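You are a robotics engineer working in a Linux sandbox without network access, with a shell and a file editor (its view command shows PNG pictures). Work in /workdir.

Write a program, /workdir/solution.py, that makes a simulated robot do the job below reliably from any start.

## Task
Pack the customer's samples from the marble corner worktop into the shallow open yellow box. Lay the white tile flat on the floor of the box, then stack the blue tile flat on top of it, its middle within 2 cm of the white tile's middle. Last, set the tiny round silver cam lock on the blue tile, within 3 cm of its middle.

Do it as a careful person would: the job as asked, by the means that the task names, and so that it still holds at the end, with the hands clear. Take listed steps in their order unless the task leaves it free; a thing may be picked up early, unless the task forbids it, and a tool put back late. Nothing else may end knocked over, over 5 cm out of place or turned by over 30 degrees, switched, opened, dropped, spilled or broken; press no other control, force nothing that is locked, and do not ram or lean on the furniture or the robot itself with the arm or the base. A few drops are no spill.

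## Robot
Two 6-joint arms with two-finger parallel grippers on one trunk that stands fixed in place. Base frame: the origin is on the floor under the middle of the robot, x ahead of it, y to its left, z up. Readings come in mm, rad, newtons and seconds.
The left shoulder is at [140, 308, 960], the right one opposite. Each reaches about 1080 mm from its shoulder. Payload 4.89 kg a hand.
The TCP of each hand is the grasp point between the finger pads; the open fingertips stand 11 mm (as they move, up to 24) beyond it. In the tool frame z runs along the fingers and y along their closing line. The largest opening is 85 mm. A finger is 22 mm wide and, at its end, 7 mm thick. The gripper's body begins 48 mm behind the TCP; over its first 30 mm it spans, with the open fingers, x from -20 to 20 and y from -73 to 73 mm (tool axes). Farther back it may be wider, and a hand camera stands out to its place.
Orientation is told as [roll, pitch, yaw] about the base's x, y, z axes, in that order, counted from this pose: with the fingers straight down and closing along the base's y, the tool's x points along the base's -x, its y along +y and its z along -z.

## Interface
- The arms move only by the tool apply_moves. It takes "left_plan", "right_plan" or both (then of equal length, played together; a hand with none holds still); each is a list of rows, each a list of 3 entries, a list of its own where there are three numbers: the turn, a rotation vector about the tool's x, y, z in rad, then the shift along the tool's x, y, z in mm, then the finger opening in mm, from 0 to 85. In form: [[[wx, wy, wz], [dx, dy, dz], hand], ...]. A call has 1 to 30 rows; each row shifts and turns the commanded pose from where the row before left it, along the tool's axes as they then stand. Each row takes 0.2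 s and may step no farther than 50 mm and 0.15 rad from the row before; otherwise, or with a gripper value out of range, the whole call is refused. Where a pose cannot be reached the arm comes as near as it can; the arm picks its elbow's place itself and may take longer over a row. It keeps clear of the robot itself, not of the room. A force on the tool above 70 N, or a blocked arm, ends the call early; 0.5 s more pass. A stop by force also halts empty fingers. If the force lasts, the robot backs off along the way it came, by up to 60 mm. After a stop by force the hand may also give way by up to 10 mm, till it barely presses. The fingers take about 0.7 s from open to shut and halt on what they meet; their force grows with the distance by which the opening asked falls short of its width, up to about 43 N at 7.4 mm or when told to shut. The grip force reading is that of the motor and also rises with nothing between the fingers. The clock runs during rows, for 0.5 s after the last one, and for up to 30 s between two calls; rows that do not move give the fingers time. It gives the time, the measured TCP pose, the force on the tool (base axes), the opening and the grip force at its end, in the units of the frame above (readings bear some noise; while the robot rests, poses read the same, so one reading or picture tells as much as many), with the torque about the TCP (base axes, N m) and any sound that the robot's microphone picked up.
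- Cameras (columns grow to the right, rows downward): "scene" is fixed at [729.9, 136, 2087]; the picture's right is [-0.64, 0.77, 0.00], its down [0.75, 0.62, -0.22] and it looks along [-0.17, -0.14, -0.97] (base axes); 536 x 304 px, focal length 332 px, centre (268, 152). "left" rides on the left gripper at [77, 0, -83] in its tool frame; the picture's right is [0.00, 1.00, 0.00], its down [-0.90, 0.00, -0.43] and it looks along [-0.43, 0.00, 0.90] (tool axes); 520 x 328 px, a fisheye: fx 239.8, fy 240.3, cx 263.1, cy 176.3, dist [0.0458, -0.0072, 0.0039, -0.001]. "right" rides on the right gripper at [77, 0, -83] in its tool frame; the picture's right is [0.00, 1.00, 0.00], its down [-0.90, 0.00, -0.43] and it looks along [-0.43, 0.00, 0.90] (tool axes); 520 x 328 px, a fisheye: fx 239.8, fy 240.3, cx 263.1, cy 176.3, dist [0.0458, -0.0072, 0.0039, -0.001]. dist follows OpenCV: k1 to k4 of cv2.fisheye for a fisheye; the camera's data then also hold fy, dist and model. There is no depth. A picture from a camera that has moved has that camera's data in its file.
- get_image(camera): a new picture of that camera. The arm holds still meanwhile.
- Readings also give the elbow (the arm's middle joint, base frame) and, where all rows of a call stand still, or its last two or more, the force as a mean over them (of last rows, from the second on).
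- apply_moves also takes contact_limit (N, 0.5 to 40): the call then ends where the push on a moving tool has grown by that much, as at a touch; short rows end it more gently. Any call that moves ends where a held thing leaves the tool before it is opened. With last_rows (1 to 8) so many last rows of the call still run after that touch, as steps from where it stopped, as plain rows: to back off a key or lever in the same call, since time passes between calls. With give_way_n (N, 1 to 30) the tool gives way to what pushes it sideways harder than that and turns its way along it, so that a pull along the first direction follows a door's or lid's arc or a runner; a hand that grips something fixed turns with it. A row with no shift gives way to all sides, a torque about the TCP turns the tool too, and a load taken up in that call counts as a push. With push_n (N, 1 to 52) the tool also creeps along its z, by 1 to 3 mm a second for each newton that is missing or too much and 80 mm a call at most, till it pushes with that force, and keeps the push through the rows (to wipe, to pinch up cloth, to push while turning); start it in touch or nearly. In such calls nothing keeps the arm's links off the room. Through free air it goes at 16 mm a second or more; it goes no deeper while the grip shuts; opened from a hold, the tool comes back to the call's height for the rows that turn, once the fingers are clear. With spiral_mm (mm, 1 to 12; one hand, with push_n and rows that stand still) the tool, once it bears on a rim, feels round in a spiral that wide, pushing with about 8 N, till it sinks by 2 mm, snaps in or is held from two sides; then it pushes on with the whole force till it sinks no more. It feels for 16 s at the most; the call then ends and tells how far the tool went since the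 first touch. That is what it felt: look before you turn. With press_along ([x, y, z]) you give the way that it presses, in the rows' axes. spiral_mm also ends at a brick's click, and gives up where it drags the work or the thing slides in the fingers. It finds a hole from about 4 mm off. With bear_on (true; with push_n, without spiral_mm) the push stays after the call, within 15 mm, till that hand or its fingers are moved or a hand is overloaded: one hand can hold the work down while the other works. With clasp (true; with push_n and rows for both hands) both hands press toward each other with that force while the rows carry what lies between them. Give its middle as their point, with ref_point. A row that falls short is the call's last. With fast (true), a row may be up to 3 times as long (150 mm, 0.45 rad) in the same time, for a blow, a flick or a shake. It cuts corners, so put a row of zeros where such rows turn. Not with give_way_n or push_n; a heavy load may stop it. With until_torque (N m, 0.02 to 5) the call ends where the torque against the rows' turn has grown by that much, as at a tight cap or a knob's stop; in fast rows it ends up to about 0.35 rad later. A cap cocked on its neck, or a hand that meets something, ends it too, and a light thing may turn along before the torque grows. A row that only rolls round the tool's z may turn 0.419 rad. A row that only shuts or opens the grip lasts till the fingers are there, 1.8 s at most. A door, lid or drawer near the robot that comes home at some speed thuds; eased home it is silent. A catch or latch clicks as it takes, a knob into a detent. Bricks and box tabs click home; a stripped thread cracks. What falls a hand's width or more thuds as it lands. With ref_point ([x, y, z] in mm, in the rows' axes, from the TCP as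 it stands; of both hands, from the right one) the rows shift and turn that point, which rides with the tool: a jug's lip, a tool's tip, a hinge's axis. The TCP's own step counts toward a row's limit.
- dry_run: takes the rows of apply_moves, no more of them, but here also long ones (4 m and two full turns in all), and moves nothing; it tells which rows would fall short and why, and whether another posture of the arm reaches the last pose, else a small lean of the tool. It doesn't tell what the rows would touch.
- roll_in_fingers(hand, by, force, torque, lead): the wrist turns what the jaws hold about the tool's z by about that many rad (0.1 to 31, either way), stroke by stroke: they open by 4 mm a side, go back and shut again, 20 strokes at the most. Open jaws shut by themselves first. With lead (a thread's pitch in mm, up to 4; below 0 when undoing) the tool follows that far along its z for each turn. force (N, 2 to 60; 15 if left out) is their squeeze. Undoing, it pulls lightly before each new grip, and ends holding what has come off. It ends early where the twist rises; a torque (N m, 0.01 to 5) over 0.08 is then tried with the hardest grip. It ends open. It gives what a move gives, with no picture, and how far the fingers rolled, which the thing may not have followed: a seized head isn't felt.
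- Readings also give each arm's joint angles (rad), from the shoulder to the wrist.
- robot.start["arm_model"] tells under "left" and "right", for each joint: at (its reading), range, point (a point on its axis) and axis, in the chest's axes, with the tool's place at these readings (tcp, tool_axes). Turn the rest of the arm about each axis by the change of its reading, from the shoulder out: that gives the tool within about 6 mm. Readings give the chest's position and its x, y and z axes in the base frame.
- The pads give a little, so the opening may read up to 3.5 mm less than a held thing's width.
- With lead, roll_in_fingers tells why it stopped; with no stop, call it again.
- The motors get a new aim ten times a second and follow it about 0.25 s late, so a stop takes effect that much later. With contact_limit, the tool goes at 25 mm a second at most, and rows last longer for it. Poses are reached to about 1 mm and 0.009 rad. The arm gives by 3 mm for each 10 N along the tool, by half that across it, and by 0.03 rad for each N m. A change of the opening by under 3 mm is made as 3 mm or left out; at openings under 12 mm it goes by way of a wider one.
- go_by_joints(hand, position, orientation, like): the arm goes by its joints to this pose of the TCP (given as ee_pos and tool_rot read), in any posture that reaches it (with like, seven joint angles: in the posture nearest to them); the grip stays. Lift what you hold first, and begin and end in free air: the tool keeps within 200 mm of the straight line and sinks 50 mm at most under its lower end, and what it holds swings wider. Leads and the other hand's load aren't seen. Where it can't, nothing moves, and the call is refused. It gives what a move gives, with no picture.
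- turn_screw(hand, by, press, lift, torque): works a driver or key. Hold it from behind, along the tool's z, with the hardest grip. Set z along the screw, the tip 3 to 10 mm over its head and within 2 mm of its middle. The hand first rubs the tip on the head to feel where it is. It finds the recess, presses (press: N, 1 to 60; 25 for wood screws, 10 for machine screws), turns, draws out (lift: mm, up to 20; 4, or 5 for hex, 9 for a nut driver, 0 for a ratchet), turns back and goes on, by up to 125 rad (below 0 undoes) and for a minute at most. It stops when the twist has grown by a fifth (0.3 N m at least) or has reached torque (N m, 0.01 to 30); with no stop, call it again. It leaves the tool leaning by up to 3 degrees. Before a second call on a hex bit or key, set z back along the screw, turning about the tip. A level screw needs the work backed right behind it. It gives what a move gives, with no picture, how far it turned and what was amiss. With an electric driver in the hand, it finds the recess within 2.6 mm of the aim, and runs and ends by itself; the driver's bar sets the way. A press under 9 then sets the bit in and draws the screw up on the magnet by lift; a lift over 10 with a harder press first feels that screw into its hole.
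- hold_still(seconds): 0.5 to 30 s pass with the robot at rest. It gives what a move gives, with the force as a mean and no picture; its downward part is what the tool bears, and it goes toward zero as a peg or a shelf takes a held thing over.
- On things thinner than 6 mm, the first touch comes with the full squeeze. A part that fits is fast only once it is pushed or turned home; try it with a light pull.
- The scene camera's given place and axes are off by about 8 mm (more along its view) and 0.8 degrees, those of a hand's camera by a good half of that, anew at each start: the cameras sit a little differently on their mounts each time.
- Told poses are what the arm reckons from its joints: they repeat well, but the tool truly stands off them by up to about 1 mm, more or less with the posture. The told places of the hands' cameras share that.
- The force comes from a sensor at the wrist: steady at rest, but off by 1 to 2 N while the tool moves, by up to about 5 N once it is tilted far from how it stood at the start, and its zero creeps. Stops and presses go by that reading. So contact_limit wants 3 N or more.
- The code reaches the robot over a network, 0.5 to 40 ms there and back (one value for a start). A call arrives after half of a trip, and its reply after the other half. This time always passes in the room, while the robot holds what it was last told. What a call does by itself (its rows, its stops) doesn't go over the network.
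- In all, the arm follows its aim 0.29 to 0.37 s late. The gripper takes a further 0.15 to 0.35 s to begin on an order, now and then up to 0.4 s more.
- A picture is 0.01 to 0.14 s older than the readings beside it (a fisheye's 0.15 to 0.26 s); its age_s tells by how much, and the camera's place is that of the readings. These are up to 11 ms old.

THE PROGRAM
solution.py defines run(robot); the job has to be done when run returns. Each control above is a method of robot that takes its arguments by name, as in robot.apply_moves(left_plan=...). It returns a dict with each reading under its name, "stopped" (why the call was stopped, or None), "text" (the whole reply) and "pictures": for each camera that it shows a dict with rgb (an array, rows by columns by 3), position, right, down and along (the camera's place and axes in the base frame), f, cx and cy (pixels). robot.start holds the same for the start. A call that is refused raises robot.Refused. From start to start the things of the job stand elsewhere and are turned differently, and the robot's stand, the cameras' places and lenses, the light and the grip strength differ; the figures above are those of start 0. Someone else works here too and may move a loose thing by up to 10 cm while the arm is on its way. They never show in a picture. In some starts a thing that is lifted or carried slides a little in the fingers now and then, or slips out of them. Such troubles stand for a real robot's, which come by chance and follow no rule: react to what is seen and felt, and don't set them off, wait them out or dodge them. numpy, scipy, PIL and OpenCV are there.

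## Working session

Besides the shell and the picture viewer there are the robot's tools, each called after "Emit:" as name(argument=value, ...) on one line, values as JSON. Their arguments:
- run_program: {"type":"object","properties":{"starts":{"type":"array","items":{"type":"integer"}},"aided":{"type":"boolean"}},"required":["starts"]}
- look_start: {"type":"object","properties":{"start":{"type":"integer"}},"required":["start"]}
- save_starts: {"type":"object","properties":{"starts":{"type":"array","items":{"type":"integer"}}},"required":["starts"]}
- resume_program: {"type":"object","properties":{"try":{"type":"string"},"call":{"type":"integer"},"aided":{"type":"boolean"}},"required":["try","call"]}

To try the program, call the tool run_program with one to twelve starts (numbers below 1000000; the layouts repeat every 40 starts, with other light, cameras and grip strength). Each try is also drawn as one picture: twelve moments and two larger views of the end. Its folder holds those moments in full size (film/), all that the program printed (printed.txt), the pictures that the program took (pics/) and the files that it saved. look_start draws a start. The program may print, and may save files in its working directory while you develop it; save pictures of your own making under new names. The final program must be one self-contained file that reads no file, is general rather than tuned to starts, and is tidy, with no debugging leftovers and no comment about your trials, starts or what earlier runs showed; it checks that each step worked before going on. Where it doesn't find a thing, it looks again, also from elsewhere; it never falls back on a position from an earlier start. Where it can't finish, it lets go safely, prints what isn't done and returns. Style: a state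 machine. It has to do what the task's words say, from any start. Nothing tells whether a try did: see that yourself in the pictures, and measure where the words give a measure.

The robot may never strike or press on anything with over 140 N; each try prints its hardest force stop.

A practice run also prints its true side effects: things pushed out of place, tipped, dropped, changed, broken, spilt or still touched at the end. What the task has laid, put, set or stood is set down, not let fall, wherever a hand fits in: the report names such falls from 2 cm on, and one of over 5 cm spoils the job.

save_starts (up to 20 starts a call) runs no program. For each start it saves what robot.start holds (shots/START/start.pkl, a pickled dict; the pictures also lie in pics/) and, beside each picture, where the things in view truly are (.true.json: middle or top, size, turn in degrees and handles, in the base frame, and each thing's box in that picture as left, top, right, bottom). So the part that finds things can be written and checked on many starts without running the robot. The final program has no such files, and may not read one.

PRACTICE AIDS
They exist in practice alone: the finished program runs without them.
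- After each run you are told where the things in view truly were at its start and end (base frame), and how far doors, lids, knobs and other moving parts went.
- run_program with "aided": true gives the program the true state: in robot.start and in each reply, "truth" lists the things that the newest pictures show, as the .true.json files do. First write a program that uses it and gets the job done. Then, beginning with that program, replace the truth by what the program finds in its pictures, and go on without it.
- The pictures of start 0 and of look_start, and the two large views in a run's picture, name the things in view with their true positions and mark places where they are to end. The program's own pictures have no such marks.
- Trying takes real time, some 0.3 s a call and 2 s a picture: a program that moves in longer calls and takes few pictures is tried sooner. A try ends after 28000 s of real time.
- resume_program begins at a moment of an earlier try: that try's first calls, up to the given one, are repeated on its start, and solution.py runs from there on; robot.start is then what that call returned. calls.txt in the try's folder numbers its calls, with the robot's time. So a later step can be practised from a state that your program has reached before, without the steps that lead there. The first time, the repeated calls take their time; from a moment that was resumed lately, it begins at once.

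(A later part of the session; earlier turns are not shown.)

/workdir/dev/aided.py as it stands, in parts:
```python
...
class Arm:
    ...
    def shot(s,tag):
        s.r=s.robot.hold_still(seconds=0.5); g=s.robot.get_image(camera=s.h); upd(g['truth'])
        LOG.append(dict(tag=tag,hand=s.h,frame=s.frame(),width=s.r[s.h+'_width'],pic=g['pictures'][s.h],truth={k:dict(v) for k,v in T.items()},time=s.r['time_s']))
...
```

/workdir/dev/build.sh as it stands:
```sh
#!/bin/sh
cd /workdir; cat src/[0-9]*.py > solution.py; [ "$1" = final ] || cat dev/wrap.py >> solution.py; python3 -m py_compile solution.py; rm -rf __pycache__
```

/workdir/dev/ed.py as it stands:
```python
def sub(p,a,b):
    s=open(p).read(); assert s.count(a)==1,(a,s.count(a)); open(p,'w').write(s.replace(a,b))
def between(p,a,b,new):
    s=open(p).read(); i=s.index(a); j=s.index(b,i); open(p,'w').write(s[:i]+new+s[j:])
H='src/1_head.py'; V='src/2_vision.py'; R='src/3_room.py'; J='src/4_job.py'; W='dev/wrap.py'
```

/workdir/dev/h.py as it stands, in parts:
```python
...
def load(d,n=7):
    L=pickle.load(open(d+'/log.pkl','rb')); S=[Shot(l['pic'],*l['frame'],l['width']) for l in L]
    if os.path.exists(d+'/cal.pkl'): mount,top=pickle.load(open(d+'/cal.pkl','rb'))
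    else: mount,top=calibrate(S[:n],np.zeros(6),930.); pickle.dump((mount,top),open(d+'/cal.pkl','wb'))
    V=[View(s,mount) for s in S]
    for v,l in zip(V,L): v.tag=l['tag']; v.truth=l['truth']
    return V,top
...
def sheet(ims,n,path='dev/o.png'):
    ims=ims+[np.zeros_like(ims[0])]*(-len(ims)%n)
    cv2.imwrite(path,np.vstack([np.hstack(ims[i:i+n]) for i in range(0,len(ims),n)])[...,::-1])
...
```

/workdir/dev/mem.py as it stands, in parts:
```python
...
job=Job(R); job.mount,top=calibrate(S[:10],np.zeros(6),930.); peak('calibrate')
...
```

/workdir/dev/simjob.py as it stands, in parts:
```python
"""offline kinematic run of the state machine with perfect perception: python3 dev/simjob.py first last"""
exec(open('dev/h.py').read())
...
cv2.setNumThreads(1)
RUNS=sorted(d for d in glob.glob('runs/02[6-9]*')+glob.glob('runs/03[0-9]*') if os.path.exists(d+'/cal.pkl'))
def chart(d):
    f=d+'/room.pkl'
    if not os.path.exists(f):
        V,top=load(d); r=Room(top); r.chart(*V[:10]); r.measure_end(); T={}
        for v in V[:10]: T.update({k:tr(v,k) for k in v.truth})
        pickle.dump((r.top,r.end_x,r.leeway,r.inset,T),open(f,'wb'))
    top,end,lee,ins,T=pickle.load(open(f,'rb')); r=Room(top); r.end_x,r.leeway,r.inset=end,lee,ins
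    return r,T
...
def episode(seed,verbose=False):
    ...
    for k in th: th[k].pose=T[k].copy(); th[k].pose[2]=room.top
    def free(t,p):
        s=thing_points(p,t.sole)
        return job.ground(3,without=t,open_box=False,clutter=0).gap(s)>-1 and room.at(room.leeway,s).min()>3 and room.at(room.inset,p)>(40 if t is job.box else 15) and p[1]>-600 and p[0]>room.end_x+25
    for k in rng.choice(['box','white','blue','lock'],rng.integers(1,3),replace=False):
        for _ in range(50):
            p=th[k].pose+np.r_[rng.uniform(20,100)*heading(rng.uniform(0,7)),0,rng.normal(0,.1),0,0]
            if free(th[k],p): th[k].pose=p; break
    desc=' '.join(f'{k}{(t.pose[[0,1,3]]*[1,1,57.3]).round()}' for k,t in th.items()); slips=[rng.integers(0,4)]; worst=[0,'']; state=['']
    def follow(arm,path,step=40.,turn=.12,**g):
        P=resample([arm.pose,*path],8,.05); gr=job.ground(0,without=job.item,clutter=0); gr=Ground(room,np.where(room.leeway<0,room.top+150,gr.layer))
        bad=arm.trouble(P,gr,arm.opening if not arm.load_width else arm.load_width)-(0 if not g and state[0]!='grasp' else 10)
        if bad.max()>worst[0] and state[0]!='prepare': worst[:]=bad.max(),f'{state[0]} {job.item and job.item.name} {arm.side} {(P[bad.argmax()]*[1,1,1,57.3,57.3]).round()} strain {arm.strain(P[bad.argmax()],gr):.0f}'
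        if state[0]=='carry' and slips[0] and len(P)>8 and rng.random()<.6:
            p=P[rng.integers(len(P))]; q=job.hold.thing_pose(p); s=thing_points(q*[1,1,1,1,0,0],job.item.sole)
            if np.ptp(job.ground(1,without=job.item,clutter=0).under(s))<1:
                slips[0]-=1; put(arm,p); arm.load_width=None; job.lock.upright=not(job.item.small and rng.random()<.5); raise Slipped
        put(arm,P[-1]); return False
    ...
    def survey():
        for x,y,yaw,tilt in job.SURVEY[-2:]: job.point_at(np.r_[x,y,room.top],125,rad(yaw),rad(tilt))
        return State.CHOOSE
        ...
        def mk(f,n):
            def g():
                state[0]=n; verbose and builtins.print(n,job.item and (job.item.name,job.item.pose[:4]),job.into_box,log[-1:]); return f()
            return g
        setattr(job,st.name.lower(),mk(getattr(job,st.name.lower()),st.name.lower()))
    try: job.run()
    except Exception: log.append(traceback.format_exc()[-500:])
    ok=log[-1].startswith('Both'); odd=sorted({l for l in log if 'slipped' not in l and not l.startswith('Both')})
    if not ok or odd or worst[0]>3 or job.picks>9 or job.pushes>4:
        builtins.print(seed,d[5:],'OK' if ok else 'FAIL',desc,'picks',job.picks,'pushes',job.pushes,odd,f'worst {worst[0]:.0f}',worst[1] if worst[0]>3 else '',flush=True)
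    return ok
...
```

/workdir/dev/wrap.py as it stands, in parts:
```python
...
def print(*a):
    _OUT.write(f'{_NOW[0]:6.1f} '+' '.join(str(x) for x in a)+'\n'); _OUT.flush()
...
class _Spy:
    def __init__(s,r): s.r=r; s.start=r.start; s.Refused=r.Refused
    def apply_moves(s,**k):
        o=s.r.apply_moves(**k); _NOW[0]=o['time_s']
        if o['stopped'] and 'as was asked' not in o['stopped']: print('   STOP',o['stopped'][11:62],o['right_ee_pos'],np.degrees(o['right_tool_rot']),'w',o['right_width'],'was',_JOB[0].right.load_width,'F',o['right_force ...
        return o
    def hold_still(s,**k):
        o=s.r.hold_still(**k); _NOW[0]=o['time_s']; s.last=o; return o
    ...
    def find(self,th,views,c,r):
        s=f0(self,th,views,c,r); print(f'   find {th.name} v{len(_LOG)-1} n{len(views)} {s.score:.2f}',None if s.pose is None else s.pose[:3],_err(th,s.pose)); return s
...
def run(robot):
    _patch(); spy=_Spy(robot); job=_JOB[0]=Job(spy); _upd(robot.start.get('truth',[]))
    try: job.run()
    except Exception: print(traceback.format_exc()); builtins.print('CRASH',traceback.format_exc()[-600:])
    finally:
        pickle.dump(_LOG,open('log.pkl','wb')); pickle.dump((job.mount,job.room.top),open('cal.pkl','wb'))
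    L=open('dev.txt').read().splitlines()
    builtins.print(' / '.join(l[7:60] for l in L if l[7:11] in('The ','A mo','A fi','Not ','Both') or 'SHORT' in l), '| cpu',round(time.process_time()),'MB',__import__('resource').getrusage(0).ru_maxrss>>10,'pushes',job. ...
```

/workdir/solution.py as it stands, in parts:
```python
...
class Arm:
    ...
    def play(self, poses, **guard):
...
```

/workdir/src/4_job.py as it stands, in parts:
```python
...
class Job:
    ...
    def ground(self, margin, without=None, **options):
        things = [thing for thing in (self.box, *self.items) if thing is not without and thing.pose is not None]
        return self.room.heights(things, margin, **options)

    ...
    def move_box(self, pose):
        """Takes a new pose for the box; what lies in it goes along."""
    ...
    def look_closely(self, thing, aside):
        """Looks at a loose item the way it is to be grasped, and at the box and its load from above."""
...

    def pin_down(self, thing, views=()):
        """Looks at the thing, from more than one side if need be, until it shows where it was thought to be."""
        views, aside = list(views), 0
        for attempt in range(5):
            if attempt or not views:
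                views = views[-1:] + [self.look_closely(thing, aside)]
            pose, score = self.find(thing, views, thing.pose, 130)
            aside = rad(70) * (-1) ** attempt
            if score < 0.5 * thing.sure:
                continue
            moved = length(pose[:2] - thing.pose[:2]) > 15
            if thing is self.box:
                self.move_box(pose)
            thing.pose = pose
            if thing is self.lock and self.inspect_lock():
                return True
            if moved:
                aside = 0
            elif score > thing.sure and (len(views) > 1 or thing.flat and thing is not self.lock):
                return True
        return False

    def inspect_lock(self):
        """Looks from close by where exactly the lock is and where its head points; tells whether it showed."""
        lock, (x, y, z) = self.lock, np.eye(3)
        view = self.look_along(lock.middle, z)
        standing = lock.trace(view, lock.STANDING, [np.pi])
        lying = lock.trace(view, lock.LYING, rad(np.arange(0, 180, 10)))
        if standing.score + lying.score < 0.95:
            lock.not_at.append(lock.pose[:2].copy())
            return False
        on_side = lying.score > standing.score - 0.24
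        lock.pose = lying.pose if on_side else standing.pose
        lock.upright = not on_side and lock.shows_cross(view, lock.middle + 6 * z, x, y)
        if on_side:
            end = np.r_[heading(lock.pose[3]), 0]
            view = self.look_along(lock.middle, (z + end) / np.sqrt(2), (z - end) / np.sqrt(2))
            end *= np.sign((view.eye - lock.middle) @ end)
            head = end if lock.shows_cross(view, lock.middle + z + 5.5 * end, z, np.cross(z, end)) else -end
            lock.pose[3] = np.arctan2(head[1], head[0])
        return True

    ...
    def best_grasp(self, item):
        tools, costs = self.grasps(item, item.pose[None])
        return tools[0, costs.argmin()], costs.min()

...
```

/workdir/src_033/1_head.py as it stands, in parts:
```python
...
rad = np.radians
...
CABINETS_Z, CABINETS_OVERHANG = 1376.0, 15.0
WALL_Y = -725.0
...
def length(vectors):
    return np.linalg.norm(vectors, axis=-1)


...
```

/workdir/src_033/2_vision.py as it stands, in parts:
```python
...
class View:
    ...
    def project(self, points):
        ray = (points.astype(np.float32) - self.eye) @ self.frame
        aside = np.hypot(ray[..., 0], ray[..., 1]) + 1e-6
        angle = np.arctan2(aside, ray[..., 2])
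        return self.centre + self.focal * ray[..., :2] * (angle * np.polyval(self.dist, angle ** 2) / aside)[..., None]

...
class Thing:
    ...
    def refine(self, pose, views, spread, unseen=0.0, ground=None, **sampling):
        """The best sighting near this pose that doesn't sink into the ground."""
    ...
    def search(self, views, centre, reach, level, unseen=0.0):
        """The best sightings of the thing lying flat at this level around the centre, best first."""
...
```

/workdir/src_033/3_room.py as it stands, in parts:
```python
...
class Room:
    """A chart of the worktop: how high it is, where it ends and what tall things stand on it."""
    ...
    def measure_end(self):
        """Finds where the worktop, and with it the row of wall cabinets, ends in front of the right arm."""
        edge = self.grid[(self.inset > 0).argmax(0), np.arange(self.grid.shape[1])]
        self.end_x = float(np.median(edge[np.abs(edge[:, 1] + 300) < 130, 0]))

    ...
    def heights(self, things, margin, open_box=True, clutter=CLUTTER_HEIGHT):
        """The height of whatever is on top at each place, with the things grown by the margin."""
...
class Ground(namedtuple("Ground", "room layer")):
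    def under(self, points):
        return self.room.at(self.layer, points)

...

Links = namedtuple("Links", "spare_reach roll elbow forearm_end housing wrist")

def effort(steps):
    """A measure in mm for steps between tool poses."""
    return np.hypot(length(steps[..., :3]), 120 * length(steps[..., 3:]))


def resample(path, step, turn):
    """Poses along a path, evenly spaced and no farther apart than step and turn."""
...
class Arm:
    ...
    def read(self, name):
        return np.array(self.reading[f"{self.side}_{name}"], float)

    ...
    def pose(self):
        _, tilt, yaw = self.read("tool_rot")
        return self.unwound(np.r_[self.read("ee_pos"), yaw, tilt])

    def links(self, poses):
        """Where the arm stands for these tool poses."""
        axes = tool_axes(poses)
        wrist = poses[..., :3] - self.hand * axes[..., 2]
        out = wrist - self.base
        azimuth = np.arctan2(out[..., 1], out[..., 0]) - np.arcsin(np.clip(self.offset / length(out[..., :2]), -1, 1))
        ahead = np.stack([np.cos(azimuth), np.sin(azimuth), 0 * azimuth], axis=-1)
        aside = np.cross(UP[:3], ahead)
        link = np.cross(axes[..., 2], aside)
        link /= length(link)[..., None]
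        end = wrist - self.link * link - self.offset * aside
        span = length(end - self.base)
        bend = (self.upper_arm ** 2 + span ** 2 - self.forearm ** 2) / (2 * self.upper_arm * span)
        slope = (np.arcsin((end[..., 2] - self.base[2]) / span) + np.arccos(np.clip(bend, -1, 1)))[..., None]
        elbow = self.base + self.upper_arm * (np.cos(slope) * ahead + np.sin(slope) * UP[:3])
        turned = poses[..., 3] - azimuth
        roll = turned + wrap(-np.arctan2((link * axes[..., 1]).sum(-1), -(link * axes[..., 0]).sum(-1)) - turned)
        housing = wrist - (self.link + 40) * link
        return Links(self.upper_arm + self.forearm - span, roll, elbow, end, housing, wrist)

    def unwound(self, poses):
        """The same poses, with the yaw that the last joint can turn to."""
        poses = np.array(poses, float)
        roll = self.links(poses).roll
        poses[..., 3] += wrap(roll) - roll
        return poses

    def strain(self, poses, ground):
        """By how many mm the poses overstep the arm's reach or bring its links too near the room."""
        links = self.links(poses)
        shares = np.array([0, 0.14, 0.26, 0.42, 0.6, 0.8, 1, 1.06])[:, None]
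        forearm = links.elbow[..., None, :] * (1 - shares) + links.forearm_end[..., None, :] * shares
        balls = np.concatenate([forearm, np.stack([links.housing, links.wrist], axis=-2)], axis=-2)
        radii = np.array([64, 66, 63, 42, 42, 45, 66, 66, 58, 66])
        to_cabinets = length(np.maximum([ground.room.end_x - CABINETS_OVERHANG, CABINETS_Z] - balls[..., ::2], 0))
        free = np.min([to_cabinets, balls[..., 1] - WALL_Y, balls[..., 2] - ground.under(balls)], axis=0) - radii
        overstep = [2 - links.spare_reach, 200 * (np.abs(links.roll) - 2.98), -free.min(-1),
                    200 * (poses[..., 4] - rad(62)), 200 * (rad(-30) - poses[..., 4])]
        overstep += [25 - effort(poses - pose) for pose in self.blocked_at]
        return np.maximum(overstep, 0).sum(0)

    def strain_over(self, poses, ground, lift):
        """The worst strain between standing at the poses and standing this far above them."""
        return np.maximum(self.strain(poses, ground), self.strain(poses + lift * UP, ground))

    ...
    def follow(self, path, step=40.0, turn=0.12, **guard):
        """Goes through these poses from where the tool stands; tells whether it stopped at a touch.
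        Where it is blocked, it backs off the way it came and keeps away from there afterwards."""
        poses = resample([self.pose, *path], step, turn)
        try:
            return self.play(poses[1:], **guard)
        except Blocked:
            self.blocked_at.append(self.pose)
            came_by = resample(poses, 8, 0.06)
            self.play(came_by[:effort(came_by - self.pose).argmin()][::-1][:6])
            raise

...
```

View /workdir/dev/o.png

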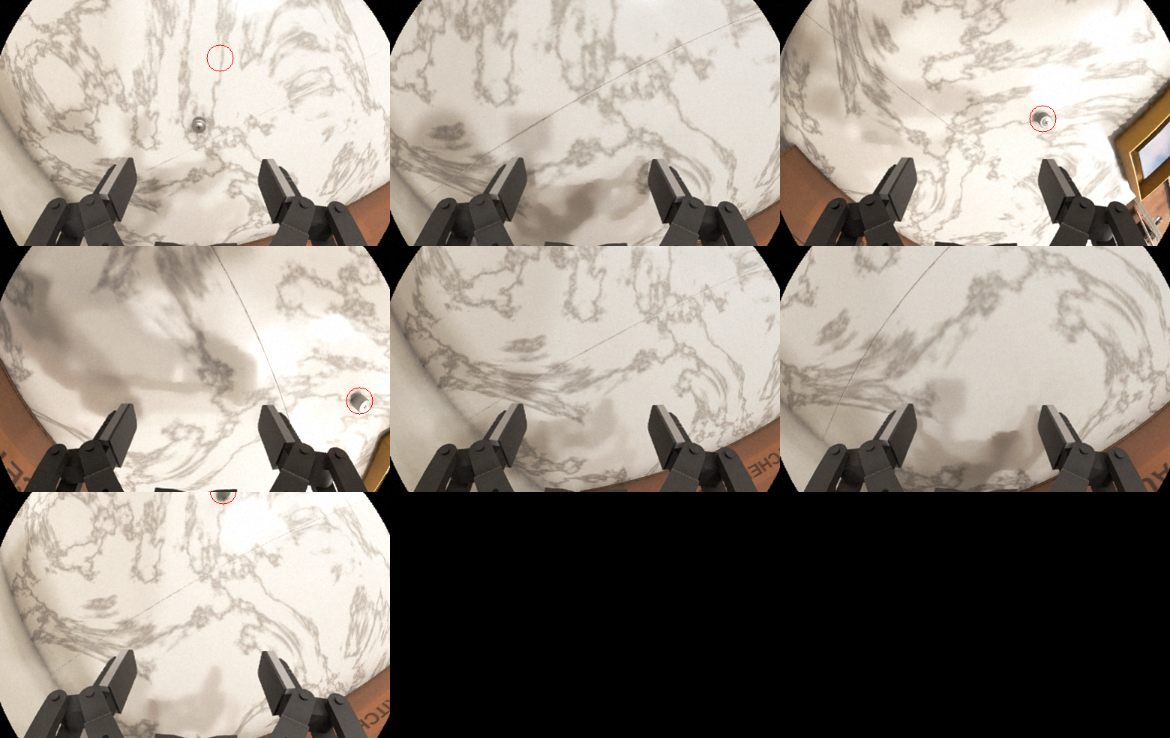

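```bash
cd /workdir; cat > /tmp/a.py <<'EOF'
exec(open('dev/h.py').read())
class R: Refused=KeyError; start=pickle.load(open('shots/0/start.pkl','rb'))
V,top=load('runs/035_start138'); job=Job(R); job.room=Room(top); job.room.chart(*V[:10]); job.room.measure_end()
job.lock.pose=np.r_[665,-459,top,0,0,0]
for vs in ([18],[19],[16,18],[18,19],[18,20]):
    W=[V[i] for i in vs]
    print(vs,[(s.pose[:2].round().tolist(),round(float(s.score),2)) for s in job.lock.search(W,job.lock.pose,130,top)],'true',job.lock.refine(np.r_[615,-406,top,0,0,0],W,(1.5,1.5,0,0,0,0)).score)
ims=[]
for i in (16,18,19):
    v=V[i]; u=v.project(np.array([[615,-406,936.]] if i>16 else [[665,-459,936.]]))[0].round().astype(int); ims.append(cv2.resize(v.shot.picture['rgb'][u[1]-30:u[1]+30,u[0]-30:u[0]+30],(240,240),interpolation=cv2.INTER_CUBIC))
sheet(ims,3)
EOF
python3 /tmp/a.py; grep -h "find cam lock" runs/02[6-9]*/dev.txt runs/03*/dev.txt | awk '{print $6, $7}' | python3 -c "
import sys,collections,numpy as np
d=collections.defaultdict(list)
for l in sys.stdin: a,b=l.split(); d[a].append(float(b))
for k,v in d.items(): print(k,len(v),np.sort(v)[:14],np.median(v))"; cat dev/probe_turn.py | head -30
```

```text
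[18] [([618.0, -409.0], 0.5), ([722.0, -498.0], 0.31), ([710.0, -558.0], 0.26), ([600.0, -519.0], 0.23)] true 0.5003944
[19] [([621.0, -414.0], 0.29), ([722.0, -495.0], 0.26), ([750.0, -586.0], 0.23), ([716.0, -574.0], 0.22)] true 0.2468369
[16, 18] [([664.0, -457.0], 0.39), ([711.0, -553.0], 0.31), ([722.0, -498.0], 0.3), ([618.0, -409.0], 0.26)] true 0.26372057
[18, 19] [([619.0, -409.0], 0.48), ([723.0, -498.0], 0.24), ([710.0, -556.0], 0.19), ([607.0, -518.0], 0.17)] true 0.47360253
[18, 20] [([618.0, -409.0], 0.5), ([723.0, -499.0], 0.28), ([710.0, -558.0], 0.23), ([745.0, -584.0], 0.23)] true 0.5003944
n10 89 [0.38 0.39 0.42 0.47 0.48 0.48 0.48 0.48 0.49 0.49 0.49 0.53 0.54 0.55] 0.69
n1 219 [0.36 0.38 0.42 0.42 0.42 0.44 0.44 0.46 0.46 0.49 0.5  0.51 0.51 0.51] 0.77
n2 9 [0.22 0.28 0.28 0.29 0.31 0.33 0.36 0.47 0.53] 0.31

_run=run
def run(robot):
    """tips the lock over once or twice, then lets the job go on"""
    rng=np.random.default_rng(int(abs(robot.start['right_ee_pos'][0]*10))); n=[rng.integers(1,3)]
    g=Job.grasp
    def grasp(self):
        if self.item is self.lock and n[0]>0:
            n[0]-=1; print('The probe tips it')
            if self.lock.upright: self.lock.pose[3]=rng.uniform(0,6.28)
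            else: self.lock.pose[3]+=np.pi
            self.lock.upright=False
        return g(self)
    Job.grasp=grasp
    _run(robot)
```

View /workdir/dev/o.png

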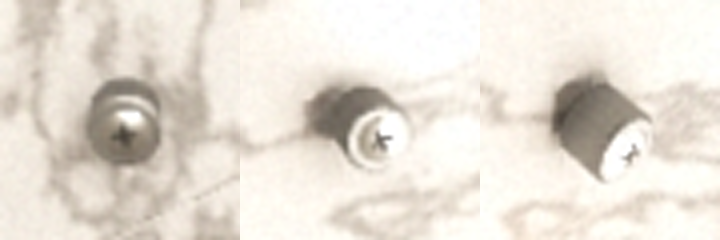

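```bash
cd /workdir; cat > /tmp/e.py <<'EOF'
exec(open('dev/ed.py').read())
between(J,"    def pin_down(self","    def inspect_lock",'''    def pin_down(self, thing, views=()):
        """Looks at the thing, from more than one side if need be, until it shows where it was thought to be."""
        views, aside = list(views), 0
        for attempt in range(5):
            if attempt or not views:
                views = views[-1:] + [self.look_closely(thing, aside)]
            expected = thing.pose
            pose, score = self.find(thing, views, expected, 130)
            aside = rad(70) * (-1) ** attempt
            if score < 0.5 * thing.sure:
                continue
            if thing is self.box:
                self.move_box(pose)
            thing.pose = pose
            if thing is self.lock:
                if self.inspect_lock():
                    return True
                thing.pose, views = expected, []
            elif length(pose[:2] - expected[:2]) > 15:
                aside = 0
            elif score > thing.sure and (len(views) > 1 or thing.flat):
                return True
        return False

''')
sub(R,'"spare_reach roll elbow forearm_end housing wrist"','"spare_reach roll upper_arm_end elbow forearm_end housing wrist"')
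sub(R,"roll, elbow, end, housing, wrist)","roll, elbow + 135 * aside, elbow, end, housing, wrist)")
between(R,"    def strain(self","    def strain_over",'''    def clearance(self, poses, ground):
        """How far the arm's links stay from the cabinets, the wall and the ground."""
        links = self.links(poses)
        shares = np.array([0, 0.14, 0.26, 0.42, 0.6, 0.8, 1, 1.06])[:, None]
        forearm = links.elbow[..., None, :] * (1 - shares) + links.forearm_end[..., None, :] * shares
        joints = np.stack([links.upper_arm_end, links.housing, links.wrist], axis=-2)
        balls = np.concatenate([forearm, joints], axis=-2)
        radii = np.array([64, 66, 63, 42, 42, 45, 66, 66, 70, 58, 66])
        to_cabinets = length(np.maximum([ground.room.end_x - CABINETS_OVERHANG, CABINETS_Z] - balls[..., ::2], 0))
        free = np.min([to_cabinets, balls[..., 1] - WALL_Y, balls[..., 2] - ground.under(balls)], axis=0) - radii
        return free.min(-1)

    def strain(self, poses, ground):
        """By how many mm the poses overstep the arm's reach or bring its links too near the room."""
        links = self.links(poses)
        overstep = [2 - links.spare_reach, 200 * (np.abs(links.roll) - 2.98), -self.clearance(poses, ground),
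                    200 * (poses[..., 4] - rad(62)), 200 * (rad(-30) - poses[..., 4])]
        overstep += [25 - effort(poses - pose) for pose in self.blocked_at]
        return np.maximum(overstep, 0).sum(0)

''')
EOF
python3 /tmp/e.py; python3 dev/mem.py | tail -5
cat > /tmp/a.py <<'EOF'
exec(open('dev/h.py').read())
class R: Refused=KeyError; start=pickle.load(open('shots/0/start.pkl','rb'))
V,top=load('runs/035_start138'); job=Job(R); job.room=Room(top); job.room.chart(*V[:10]); job.room.measure_end()
job.box.pose=np.r_[475,-219,top,rad(172),0,0]; a=job.right; g=job.ground(10)
p=a.unwound(np.r_[727.9,-518.9,999.9,rad(-25.8),rad(11.7)]); print('clear at block',a.clearance(p,g))
for d in np.eye(5)*[25,25,25,.2,.2]: print(d,a.clearance(p+d,g).round(1),a.clearance(p-d,g).round(1))
print('x:',*range(480,900,30))
for y in range(-340,-640,-30):
    out=[]
    for x in range(480,900,30):
        job.lock.pose=np.r_[x,y,top,0,0,0]; job.lock.upright=True; c=job.best_grasp(job.lock)[1]
        job.lock.pose=None; job.blue.pose=np.r_[x,y,top,0,0,0]; d=job.best_grasp(job.blue)[1]; job.blue.pose=None
        out.append(f'{c:2.0f}/{d:<2.0f}')
    print(y,*out)
EOF
python3 /tmp/a.py
```

```text
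stroke: now 163 peak 213 MB, maxrss 344 MB, cpu 12.7
free target: now 163 peak 189 MB, maxrss 344 MB, cpu 12.9
carry: now 163 peak 208 MB, maxrss 347 MB, cpu 14.3
look along: now 163 peak 196 MB, maxrss 347 MB, cpu 14.6
point: now 163 peak 196 MB, maxrss 347 MB, cpu 14.8
clear at block -7.388784797391779
[25.  0.  0.  0.  0.] 1.1 -4.7
[ 0. 25.  0.  0.  0.] -6.7 -7.3
[ 0.  0. 25.  0.  0.] -7.6 -6.7
[0.  0.  0.  0.2 0. ] -6.9 -8.0
[0.  0.  0.  0.  0.2] -2.6 -0.2
x: 480 510 540 570 600 630 660 690 720 750 780 810 840 870
-340  0/9   0/18  0/5   0/2   0/0   0/0   0/0   0/0   0/0   0/0   0/0   0/0   0/0   0/0 
-370  0/0   0/0   0/0   0/0   0/0   0/0   0/0   0/0   0/0   0/0   0/0   0/0   0/0   0/0 
-400  0/0   0/0   0/0   0/0   0/0   0/0   0/0   0/0   0/0   0/0   0/0   0/0   0/0   0/0 
-430  0/0   0/0   0/0   0/0   0/0   0/0   0/0   0/0   0/0   0/0   1/1   0/0   0/0   0/0 
-460  0/0   0/0   0/0   0/0   0/0   0/0   0/0   0/0   0/0   1/1   1/1   0/0   0/0   1/1 
-490  0/0   0/0   0/0   0/0   0/0   0/0   0/0   0/0   0/0   1/1   1/1   0/0   0/0   1/1 
-520  0/0   0/0   0/0   0/0   0/0   0/0   0/0   0/0   0/0   1/1   1/1   0/0   0/0   1/1 
-550  0/0   0/0   0/0   0/0   0/0   0/0   0/0   0/0   1/1   1/1   1/1   0/0   0/0   1/1 
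-580  0/0   0/0   0/0   0/0   0/0   1/1   1/1   1/2   1/4   1/6   1/16  1/17  1/17  2/19
-610  0/0   1/1   1/2   1/3   1/4   1/6   1/18  1/18  1/19  2/19  2/19  2/19  2/19  4/21
```

```bash
cd /workdir; cat src/[0-9]*.py > solution.py; cat >> solution.py <<'EOF'


def run(robot):
    import pickle
    np.set_printoptions(suppress=True, precision=1)
    print([k for k in robot.start if k not in ('pictures',)])
    print(robot.start['text'][:600])
    if 'arm_model' not in robot.start:
        robot.start['arm_model'] = MODEL
    arm = Arm(robot, 'right')
    back = np.r_[743, -511, 1023, rad(-30), rad(15)]
    for k in range(6):
        try:
            arm.play([back]); print('free', arm.pose * [1, 1, 1, 57.3, 57.3]); break
        except Blocked as e:
            print('blocked', str(e)[:20], arm.pose * [1, 1, 1, 57.3, 57.3], arm.reading['time_s'])
    for goal in ([743, -470, 1023], [700, -400, 1023], [600, -380, 1023]):
        try:
            arm.play([np.r_[goal, back[3:]]]); print('on', arm.pose * [1, 1, 1, 57.3, 57.3])
        except Blocked as e:
            print('blocked', str(e)[:20], arm.pose * [1, 1, 1, 57.3, 57.3])
EOF
python3 - <<'EOF'
import pickle
m=pickle.load(open('/workdir/shots/0/start.pkl','rb'))['arm_model']
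import json,numpy as np
open('/workdir/solution.py','a').write('\nMODEL='+json.dumps(m,default=lambda a:np.asarray(a).tolist())+'\n')
EOF
```

```text
(no output)
```

Emit:
resume_program(try="runs/035_start138", call=93, aided=true)

```text
start 138: the program crashed; ended at 145 s after 0 calls; force stops 0; side effects: unit wall d door is still touched; picture: runs/036_start138/film.png
truly, at the start (base frame, mm): wall tile middle [964.0, 36.0, 934.0], turned -82.0 degrees; kit tray top [475.0, -219.0, 934.0], turned 172.0 degrees; wall tile middle [717.0, -276.0, 934.0], turned -90.0 degrees; cam lock middle [665.0, -459.0, 936.0], turned -112.0 degrees; kit tray middle [475.0, -219.0, 947.0], turned 172.0 degrees; left base top drawer middle [498.0, -343.0, 787.0], slid to 0.0 (shut 0.0, open 380.0); hinge plate middle [695.0, -448.0, 1412.0], turned -176.0 degrees
truly, at the end (base frame, mm): kit tray top [475.0, -219.0, 934.0], turned 172.0 degrees; wall tile middle [477.0, -217.0, 946.0], turned -98.0 degrees; cam lock middle [615.0, -406.0, 936.0], turned -107.0 degrees; faucet carton middle [1010.0, -390.0, 1005.0], turned 171.0 degrees; left base top drawer middle [498.0, -343.0, 787.0], slid to 0.0 (shut 0.0, open 380.0); kit tray middle [475.0, -219.0, 947.0], turned 172.0 degrees; hinge plate middle [695.0, -448.0, 1412.0], turned -176.0 degrees
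truly, parts that move: left base top drawer slides from 0 (shut) to 380 (open) mm: 0 at the start, 0 to 0 on the way, 0 at the end
n_code
          ~~~~~~~~~~~~~~^^^^^^^^^^^^^^^
  File "<frozen runpy>", line 294, in run_path
  File "<frozen runpy>", line 98, in _run_module_code
  File "<frozen runpy>", line 88, in _run_code
  File "solution.py", line 1448, in <module>
    MODEL={"left": {"at": [-0.62186, -0.33772, 0.0, 1.72089, 1.38387, 1.57097, -0.62238], "range": [[-2.96706, 2.96706], [-1.65806, 1.95477], [0.0, 0.0], [0.03491, 2.86234], [-1.15192, 4.76475], [-2.96706, 2.96706], [-3.05433, 3.05433]], "point": [[60.0, 420.0, 0.0], [140.4, 307.8, 0.0], [140.4, 307.8, 0.0], [-50.4, 332.3, 401.0], [262.6, 556.6, 474.1], [336.6, 453.4, 474.1], [417.9, 511.7, 374.2]], "axis": [[0.0, 0.0, -1.0], [-0.5825, 0.8128, 0.0], [0.0, 0.0, 0.0], [-0.5825, 0.8128, 0.0], [0.5825, -0.8128, 0.0], [0.8128, 0.5825, 0.0008], [-0.0006, -0.0006, 1.0]], "slides": [false, false, false, false, false, false, false], "tcp": [418.0, 511.8, 232.2], "tool_axes": [[-1.0, 0.0005, -0.0006], [0.0005, 1.0, 0.0006], [0.0006, 0.0006, -1.0]]}, "right": {"at": [-0.16022, -0.53791, 0.0, 1.86541, 1.3261, 1.57027, -0.16197], "range": [[-2.96706, 2.96706], [-1.65806, 1.95477], [0.0, 0.0], [0.03491, 2.86234], [-1.15192, 4.76475], [-2.96706, 2.96706], [-3.05433, 3.05433]], "point": [[60.0, -420.0, 0.0], [82.0, -283.8, 0.0], [82.0, -283.8, 0.0], [-153.8, -378.4, 365.0], [221.8, -439.1, 459.4], [242.0, -313.7, 459.4], [340.6, -329.6, 359.3]], "axis": [[0.0, 0.0, 1.0], [0.1595, 0.9872, 0.0], [0.0, 0.0, 0.0], [0.1595, 0.9872, 0.0], [-0.1595, -0.9872, 0.0], [-0.9872, 0.1595, 0.0015], [-0.0014, 0.0008, -1.0]], "slides": [false, false, false, false, false, false, false], "tcp": [340.4, -329.4, 217.2], "tool_axes": [[-1.0, -0.0018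, 0.0014], [-0.0018, 1.0, 0.0008], [-0.0014, 0.0008, -1.0]]}}
                                                                                                                                                                                                                                                                                                                                                                                                                                                                                                                                                                                                      ^^^^^
NameError: name 'false' is not defined. Did you mean: 'False'?
```

```bash
cd /workdir; sed -i '/^MODEL=/s/false/False/g' solution.py; python3 -m py_compile solution.py && rm -rf __pycache__
```

```text
(no output)
```

Emit:
resume_program(try="runs/035_start138", call=93, aided=true)

```text
start 138: the program ran to its end; ended at 149 s after 4 calls; force stops 0; side effects: none; picture: runs/037_start138/film.png
truly, at the start (base frame, mm): wall tile middle [964.0, 36.0, 934.0], turned -82.0 degrees; kit tray top [475.0, -219.0, 934.0], turned 172.0 degrees; wall tile middle [717.0, -276.0, 934.0], turned -90.0 degrees; cam lock middle [665.0, -459.0, 936.0], turned -112.0 degrees; kit tray middle [475.0, -219.0, 947.0], turned 172.0 degrees; left base top drawer middle [498.0, -343.0, 787.0], slid to 0.0 (shut 0.0, open 380.0); hinge plate middle [695.0, -448.0, 1412.0], turned -176.0 degrees
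truly, at the end (base frame, mm): wall tile middle [477.0, -218.0, 938.0], turned -98.0 degrees; kit tray top [475.0, -219.0, 934.0], turned 172.0 degrees; wall tile middle [477.0, -217.0, 946.0], turned -98.0 degrees; cam lock middle [615.0, -406.0, 936.0], turned -107.0 degrees; kit tray middle [475.0, -219.0, 947.0], turned 172.0 degrees; left base top drawer middle [498.0, -343.0, 787.0], slid to 0.0 (shut 0.0, open 380.0); hinge plate middle [695.0, -448.0, 1412.0], turned -176.0 degrees; faucet carton middle [1010.0, -390.0, 1005.0], turned 171.0 degrees
truly, parts that move: left base top drawer slides from 0 (shut) to 380 (open) mm: 0 at the start, 0 to 0 on the way, 0 at the end
['stopped', 'text', 'time_s', 'left_ee_pos', 'left_tool_rot', 'left_force', 'left_ft_torque', 'left_width', 'left_grasp_force', 'left_joint angles', 'left_elbow', 'right_ee_pos', 'right_tool_rot', 'right_force', 'right_ft_torque', 'right_width', 'right_grasp_force', 'right_joint angles', 'right_elbow', "right joints allow a turn about the tool's z of", 'the right upper arm leant on something, up to 113 N', 'chest position', 'chest axes', 'hardest press of base, trunk or arm so far', 'stops so far', 'stopped in row 3 (right hand)', 'truth', 'arm_model']
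time_s: 144.6
left_ee_pos: [430.2, 510.2, 1035.0]
left_tool_rot: [0.002, 0.0, 0.0]
left_force: [-0.9, 0.8, -0.2]
left_ft_torque: [-0.12, -0.12, 0.0]
left_width: 85.3
left_grasp_force: 0.0
left_joint angles: [-0.597, -0.298, 0.0, 2.1, 1.801, 1.571, -0.599]
left_elbow: [-39.0, 344.1, 1366.1]
right_ee_pos: [728.0, -518.9, 999.8]
right_tool_rot: [0.002, 0.204, -0.45]
right_force: [0.1, 0.4, 0.7]
right_ft_torque: [-0.08, 0.01, 0.0]
right_width: 85.3
right_grasp_force: 0.1
right_joint angles: [-0.354, 0.559, 0.0, 1.175, 1.529, 1.55, 0.093]
right_elbow: [274.0, -491.9, 1320.0]
right joints allow a tu
free [ 743.2 -510.8 1023.   -29.7   15.1]
on [ 742.8 -470.3 1022.6  -30.3   15.1]
on [ 700.2 -400.5 1023.   -30.1   14.7]
on [ 600.  -380.  1023.8  -29.7   15.1]
```

```bash
cd /workdir; cat > /tmp/e.py <<'EOF'
exec(open('dev/ed.py').read())
sub(R,"""            came_by = resample(poses, 8, 0.06)
            self.play(came_by[:effort(came_by - self.pose).argmin()][::-1][:6])
""","""            came_by = resample(poses, 8, 0.04)
            self.play([came_by[max(effort(came_by - self.pose).argmin() - 5, 0)]])
""")
sub(W,"""        o=s.r.apply_moves(**k); _NOW[0]=o['time_s']
""","""        o=s.r.apply_moves(**k); _NOW[0]=o['time_s']
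        for key in o:
            if key not in s.start and key not in s.keys and not key.startswith(('stopped in','right joints','left joints')): s.keys.add(key); print('NOTE' if 'leant' in key or 'hardest' in key else '   key',key[:70],str(o[key])[:60],o['right_ee_pos'],np.degrees(o['right_tool_rot']))
""")
sub(W,"s.r=r; s.start=r.start;","s.keys=set(); s.r=r; s.start=r.start;")
sub(W,"'Not ','Both')","'Not ','Both','NOTE')")
EOF
python3 /tmp/e.py; dev/build.sh
grep -h -B1 -A1 "arm was blocked" runs/007_start47/dev.txt runs/008_start47/printed.txt runs/024_start5/printed.txt | cut -c1-400 | head -12; grep -rl -i "leant" runs/*/*.txt | head
cat > /tmp/a.py <<'EOF'
exec(open('dev/h.py').read())
class R: Refused=KeyError; start=pickle.load(open('shots/0/start.pkl','rb'))
a=Arm(R,'right'); room=Room(931.5); room.end_x=362; g=room.heights([],0)
for p in ([632.1,-487.3,966.3,-179.9,60.2],[749.4,-493.8,979.6,149.2,61.1],[727.9,-518.9,999.9,-25.8,11.7]):
    p=a.unwound(np.r_[p[:3],rad(p[3:])]); L=a.links(p); print(a.clearance(p,g).round(1),L.elbow.round(),L.forearm_end.round(),L.housing.round())
for p in ([697.1,-230.7,998.6],[684.6,-269.1,995.0]):
    for yaw in (0,180):
        print(p,yaw,[ (t,a.clearance(a.unwound(np.r_[p,rad(yaw),rad(t)]),g).round().item()) for t in (-20,-10,0,10,20,30)])
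EOF
python3 /tmp/a.py; grep -v "^ *[0-9.]* *find" runs/012_start7/dev.txt | sed -n 8,20p | cut -c1-200
```

```text
{'white': ([752.0, 53.0, 934.0], 67.0, 0), 'blue': ([755.0, -292.0, 934.0], -90.0, 0), 'lock': ([677.0, -431.0, 936.0], 37.0, 0), 'box': ([477.0, -210.0, 947.0], 132.0, 0)}
STOP 28.4 stopped in row 14 (right hand): the arm was blocked; the commanded pose is now the measured one 85.2 -0.0001, 1.0]]
stops so far: 1
stopped in row 14 (right hand): the arm was blocked; the commanded pose is now the measured one
white grasp [0.17 3.14 0.   0.  ] floor 930.4 width 75.2 33.8 [-0.5, -0.3, 0.9]
--
STOP 28.3 stopped in row 14 (right hand): the arm was blocked; the commanded pose is now the measured one 85.2 
stops so far: 1
stopped in row 14 (right hand): the arm was blocked; the commanded pose is now the measured one
stopped in row 14 (right hand): the arm was blocked; the commanded pose is now the measured one [12.   16.9  -0.3   0.13  0.03] [0.4, 0.2, 0.4] [0.161, 0.531, 0.0, 1.18, 1.702, 1.604, -1.299] [271.0, -378.9, 1327.0]
STOP 29.4 stopped in row 3 (right hand): the arm was blocked (forearm on something outside); the commanded pose is now the measured one 85.2 , 1.0]]
hardest press of base, trunk or arm so far: 92 N
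runs/037_start138/printed.txt
-19.0 [ 172. -490. 1364.] [ 304. -572. 1004.] [ 356. -446.  971.]
-13.8 [ 267. -462. 1329.] [ 491. -507. 1010.] [ 498. -371.  976.]
-7.4 [ 271. -498. 1321.] [ 634. -632. 1257.] [ 643. -493. 1265.]
[697.1, -230.7, 998.6] 0 [(-20, 27.0), (-10, 8.0), (0, -5.0), (10, -4.0), (20, 12.0), (30, 37.0)]
[697.1, -230.7, 998.6] 180 [(-20, 12.0), (-10, -4.0), (0, -5.0), (10, 8.0), (20, 27.0), (30, 43.0)]
[684.6, -269.1, 995.0] 0 [(-20, 42.0), (-10, 20.0), (0, -1.0), (10, -4.0), (20, 1.0), (30, 21.0)]
[684.6, -269.1, 995.0] 180 [(-20, 1.0), (-10, -4.0), (0, -1.0), (10, 20.0), (20, 42.0), (30, 58.0)]
  65.7    STOP stopped in row 18 (right hand): the held thing left the tool; the commanded pose is now th [692.0, -268.9, 964.5]
  65.7 The white tile slipped out of the fingers.
  65.7 RECOVER WHITE 
  67.6 CHECK WHITE 
  78.0    truth white [752.0, 53.0, 934.0] -> [694.0, -262.0, 942.0] 47.0 tilt 0
  86.1 CHOOSE WHITE 
  86.1 LOCATE WHITE 
  89.2    STOP stopped in row 8 (right hand): the arm was blocked; the commanded pose is now the measured [697.1, -230.7, 998.6]
  89.2 A move in LOCATE failed: stopped in row 8 (right hand): the arm was blocked; the commanded pose is now the measured one
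  89.2 RECOVER WHITE 
  91.1 CHECK WHITE 
  92.3    STOP stopped in row 3 (right hand): the arm was blocked; the commanded pose is now the measured [686.0, -226.0, 994.8]
  92.3 A move in CHECK failed: stopped in row 3 (right hand): the arm was blocked; the commanded pose is now the measured one
```

```bash
cd /workdir; python3 - <<'EOF'
s=open('dev/simjob.py').read()
if 'CLEAR' not in s:
    s=s.replace("        if bad.max()>worst[0]","        cl=arm.clearance(P,Ground(room,0*gr.layer))\n        if cl.min()<near[0] and state[0]!='prepare': near[:]=cl.min(),f'{state[0]} {job.item and job.item.name} {arm.side} {(P[cl.argmin()]*[1,1,1,57.3,57.3]).round()} at {cl.argmin()}/{len(P)}'\n        if bad.max()>worst[0]")
    s=s.replace("worst=[0,''];","worst=[0,'']; near=[99,''];")
    s=s.replace("    if not ok or odd or","    if os.environ.get('CLEAR') and near[0]<float(os.environ['CLEAR']): builtins.print(seed,d[9:],room.end_x,f'near {near[0]:.1f}',near[1],flush=True)\n    if not ok or odd or")
    s=s.replace("def chart(d):","if os.environ.get('CLEAR'): RUNS=[d for d in RUNS if int(d.split('start')[1])%40 in (3,5,7,15,18)]\ndef chart(d):")
    s=s.replace("if os.path.exists(d+'/cal.pkl'))","if os.path.exists(d+'/cal.pkl') and os.path.getsize(d+'/log.pkl')>8e6)")
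    s=s.replace("for x,y,yaw,tilt in job.SURVEY[-2:]","for x,y,yaw,tilt in job.SURVEY[0 if os.environ.get('CLEAR') else -2:]")
    open('dev/simjob.py','w').write(s)
EOF
CLEAR=1 timeout 560 python3 dev/simjob.py 0 60 2>&1 | cut -c1-220
```

```text
1 start5 362.0 near 0.2 check white tile right [ 612. -149. 1002.   83.   21.] at 41/93
0 start18 362.0 near 0.0 survey None right [ 783. -221. 1022.  -32.  -15.] at 35/44
3 start7 360.0 near -0.1 locate blue tile right [ 715. -291.  966.   20.    7.] at 40/52
2 start47 360.0 near 0.0 check white tile right [ 527. -136. 1031.   -1.   20.] at 17/26
4 start43 360.0 near 0.0 survey None right [ 740. -138. 1011.   -3.   -9.] at 19/57
5 start45 360.0 near -0.1 survey None right [ 735. -119. 1016.   -3.   -8.] at 16/55
6 start55 360.0 near -0.8 check cam lock right [ 761. -389.  989.   10.    1.] at 16/61
7 start45 360.0 near -4.4 carry white tile right [ 584. -224.  998.   57.   30.] at 60/73
7 031_start45 OK box[ 529. -309.   57.] white[1115.   48.  160.] blue[ 721. -226.    6.] lock[ 683. -459.  -63.] picks 4 pushes 2 [] worst 4 carry white tile right [ 584. -224.  998.   57.   30.] strain 4
8 start58 360.0 near -0.5 locate blue tile right [ 710. -274.  984.   43.   -3.] at 44/63
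9 start83 362.0 near 0.2 survey None right [ 782. -209. 1024.  -32.  -14.] at 37/45
10 start85 362.0 near -0.1 check white tile right [ 697. -179.  994.   20.   -5.] at 31/90
11 start87 364.0 near 0.0 check white tile right [ 476. -279. 1052.  -31.   15.] at 25/26
12 start95 362.0 near -1.4 finish cam lock right [ 740. -324.  988.   17.    2.] at 1/18
13 start98 364.0 near 0.2 survey None right [ 767. -191. 1016.  -18.   -9.] at 36/47
14 start7 362.0 near -3.0 carry white tile right [ 693. -261.  993.  -40.    0.] at 42/86
15 start85 360.0 near -0.1 survey None right [ 735. -119. 1016.   -3.   -8.] at 16/55
16 start123 364.0 near 0.3 check white tile right [591. -99. 979. -32.  21.] at 69/112
17 start125 360.0 near -0.4 push white tile left [ 650.  354. 1019.   71.   40.] at 34/93
18 start127 362.0 near 0.1 check white tile right [ 494. -243. 1049.   45.   20.] at 33/34
19 start135 364.0 near -0.3 finish cam lock right [ 724. -414.  988.  -30.    1.] at 1/25
20 start138 362.0 near -0.9 carry blue tile right [ 683. -247.  989.  -13.    0.] at 7/33
21 start163 364.0 near 0.2 survey None right [ 784. -214. 1028.  -33.  -16.] at 38/46
22 start18 362.0 near 0.0 survey None right [ 783. -221. 1022.  -32.  -15.] at 35/44
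24 start47 360.0 near 0.0 locate blue tile right [ 722. -293.  968.   27.    6.] at 52/63
23 start5 362.0 near 0.4 survey None right [ 777. -207. 1023.  -38.  -15.] at 37/45
25 start7 360.0 near -0.5 carry white tile right [ 722. -238.  984.  -46.    0.] at 38/84
25 027_start7 OK box[ 505. -188.  129.] white[752.  53. 157.] blue[ 755. -292.    0.] lock[ 645. -411.  127.] picks 5 pushes 0 [] worst 19 grasp cam lock right [ 529. -312.  959.   90.    0.] strain 0
26 start43 360.0 near -0.1 push white tile left [717. 248. 999.  98.  21.] at 50/84
27 start45 360.0 near -3.3 carry white tile right [ 572. -243.  998.   57.   35.] at 78/88
27 030_start45 OK box[ 529. -309.   57.] white[1025.   45.  152.] blue[ 780. -172.   -6.] lock[ 683. -459.  -63.] picks 4 pushes 1 [] worst 3 carry white tile right [ 572. -243.  998.   57.   35.] strain 3
28 start55 360.0 near -3.3 carry blue tile right [ 679. -202.  993.  -85.    0.] at 32/56
28 030_start55 OK box[ 696. -383.  -85.] white[949.  27. -48.] blue[ 709. -133.    2.] lock[ 511. -443.  -40.] picks 4 pushes 1 [] worst 3 carry blue tile right [ 679. -202.  993.  -85.    0.] strain 3
30 start58 360.0 near -3.9 carry blue tile right [ 687. -214.  994.   -9.    0.] at 12/35
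30 031_start58 OK box[ 518. -186.  171.] white[964.  36.   8.] blue[ 717. -276.    0.] lock[ 665. -459.  -22.] picks 3 pushes 0 [] worst 4 carry blue tile right [ 687. -214.  994.   -9.    0.] strain 4
29 start45 360.0 near -0.1 survey None right [ 736. -119. 1016.    4.   -7.] at 16/56
31 start83 362.0 near 0.2 survey None right [ 782. -209. 1024.  -32.  -14.] at 37/45
32 start85 362.0 near -0.2 locate cam lock right [ 778. -404. 1000.   -7.    3.] at 53/59
33 start87 364.0 near -2.5 carry white tile right [ 697. -255.  992.  -36.    0.] at 37/82
35 start98 364.0 near 0.2 push white tile left [ 719.  178. 1017.  106.   24.] at 26/83
34 start95 362.0 near -1.2 check cam lock right [ 779. -421. 1000.  -29.    0.] at 25/63
36 start7 362.0 near -1.7 carry white tile right [ 746. -262.  993.  -39.    0.] at 42/87
37 start85 360.0 near -0.1 survey None right [ 735. -119. 1016.   -3.   -8.] at 16/55
38 start123 364.0 near 0.6 check blue tile right [ 701. -161.  990.   11.    4.] at 37/47
39 start125 360.0 near -2.3 grasp cam lock right [ 715. -390.  977.  -25.   17.] at 17/35
41 start135 364.0 near -0.3 check cam lock right [ 742. -366.  986.    1.    4.] at 14/32
40 start127 362.0 near -1.3 grasp cam lock right [ 679. -385.  977.  148.  -11.] at 10/14
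42 start138 362.0 near -1.8 grasp cam lock right [ 750. -429.  979.   -8.    9.] at 13/25
43 start163 364.0 near 0.2 survey None right [ 784. -214. 1028.  -33.  -16.] at 38/46
44 start18 362.0 near -0.1 locate cam lock right [ 742. -392.  984.  -17.   12.] at 71/80
46 start47 360.0 near 0.0 locate blue tile right [ 733. -327.  972.  -20.    7.] at 55/64
45 start5 362.0 near 0.1 locate blue tile right [ 748. -281. 1006.   -1.  -12.] at 30/42
47 start7 360.0 near -0.1 survey None right [ 736. -119. 1015.    4.   -7.] at 16/56
48 start43 360.0 near -0.3 locate cam lock right [ 705. -310.  965.  -30.   12.] at 20/48
49 start45 360.0 near -2.4 grasp cam lock right [ 741. -420.  971.    0.    8.] at 3/20
50 start55 360.0 near -1.1 check cam lock right [ 662. -285. 1006.  -55.   42.] at 24/62
52 start58 360.0 near -0.1 locate blue tile right [ 620. -231.  995.  -50.   47.] at 35/59
51 start45 360.0 near -4.3 carry white tile right [ 634. -148.  996. -123.  -10.] at 40/63
51 031_start45 OK box[ 529. -309.   57.] white[1025.   45.  152.] blue[ 804. -215.    3.] lock[ 674. -415.  -56.] picks 6 pushes 1 [] worst 4 carry white tile right [ 634. -148.  996. -123.  -10.] strain 4
53 start83 362.0 near 0.1 locate blue tile right [ 726. -319. 1002.  -91.   26.] at 11/34
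54 start85 362.0 near 0.0 survey None right [ 775. -206. 1023.  -38.  -15.] at 37/45
56 start95 362.0 near -0.9 check white tile right [ 729. -411.  993.   18.   -2.] at 45/63
55 start87 364.0 near 0.5 check cam lock right [ 694. -345. 1012.    4.    0.] at 29/30
57 start98 364.0 near 0.2 survey None right [ 767. -191. 1016.  -18.   -9.] at 36/47
58 start7 362.0 near -1.5 carry cam lock right [ 673. -269.  976.   -4.    6.] at 40/54
59 start85 360.0 near -0.1 survey None right [ 735. -119. 1016.   -3.   -8.] at 16/55
60 of 60
```

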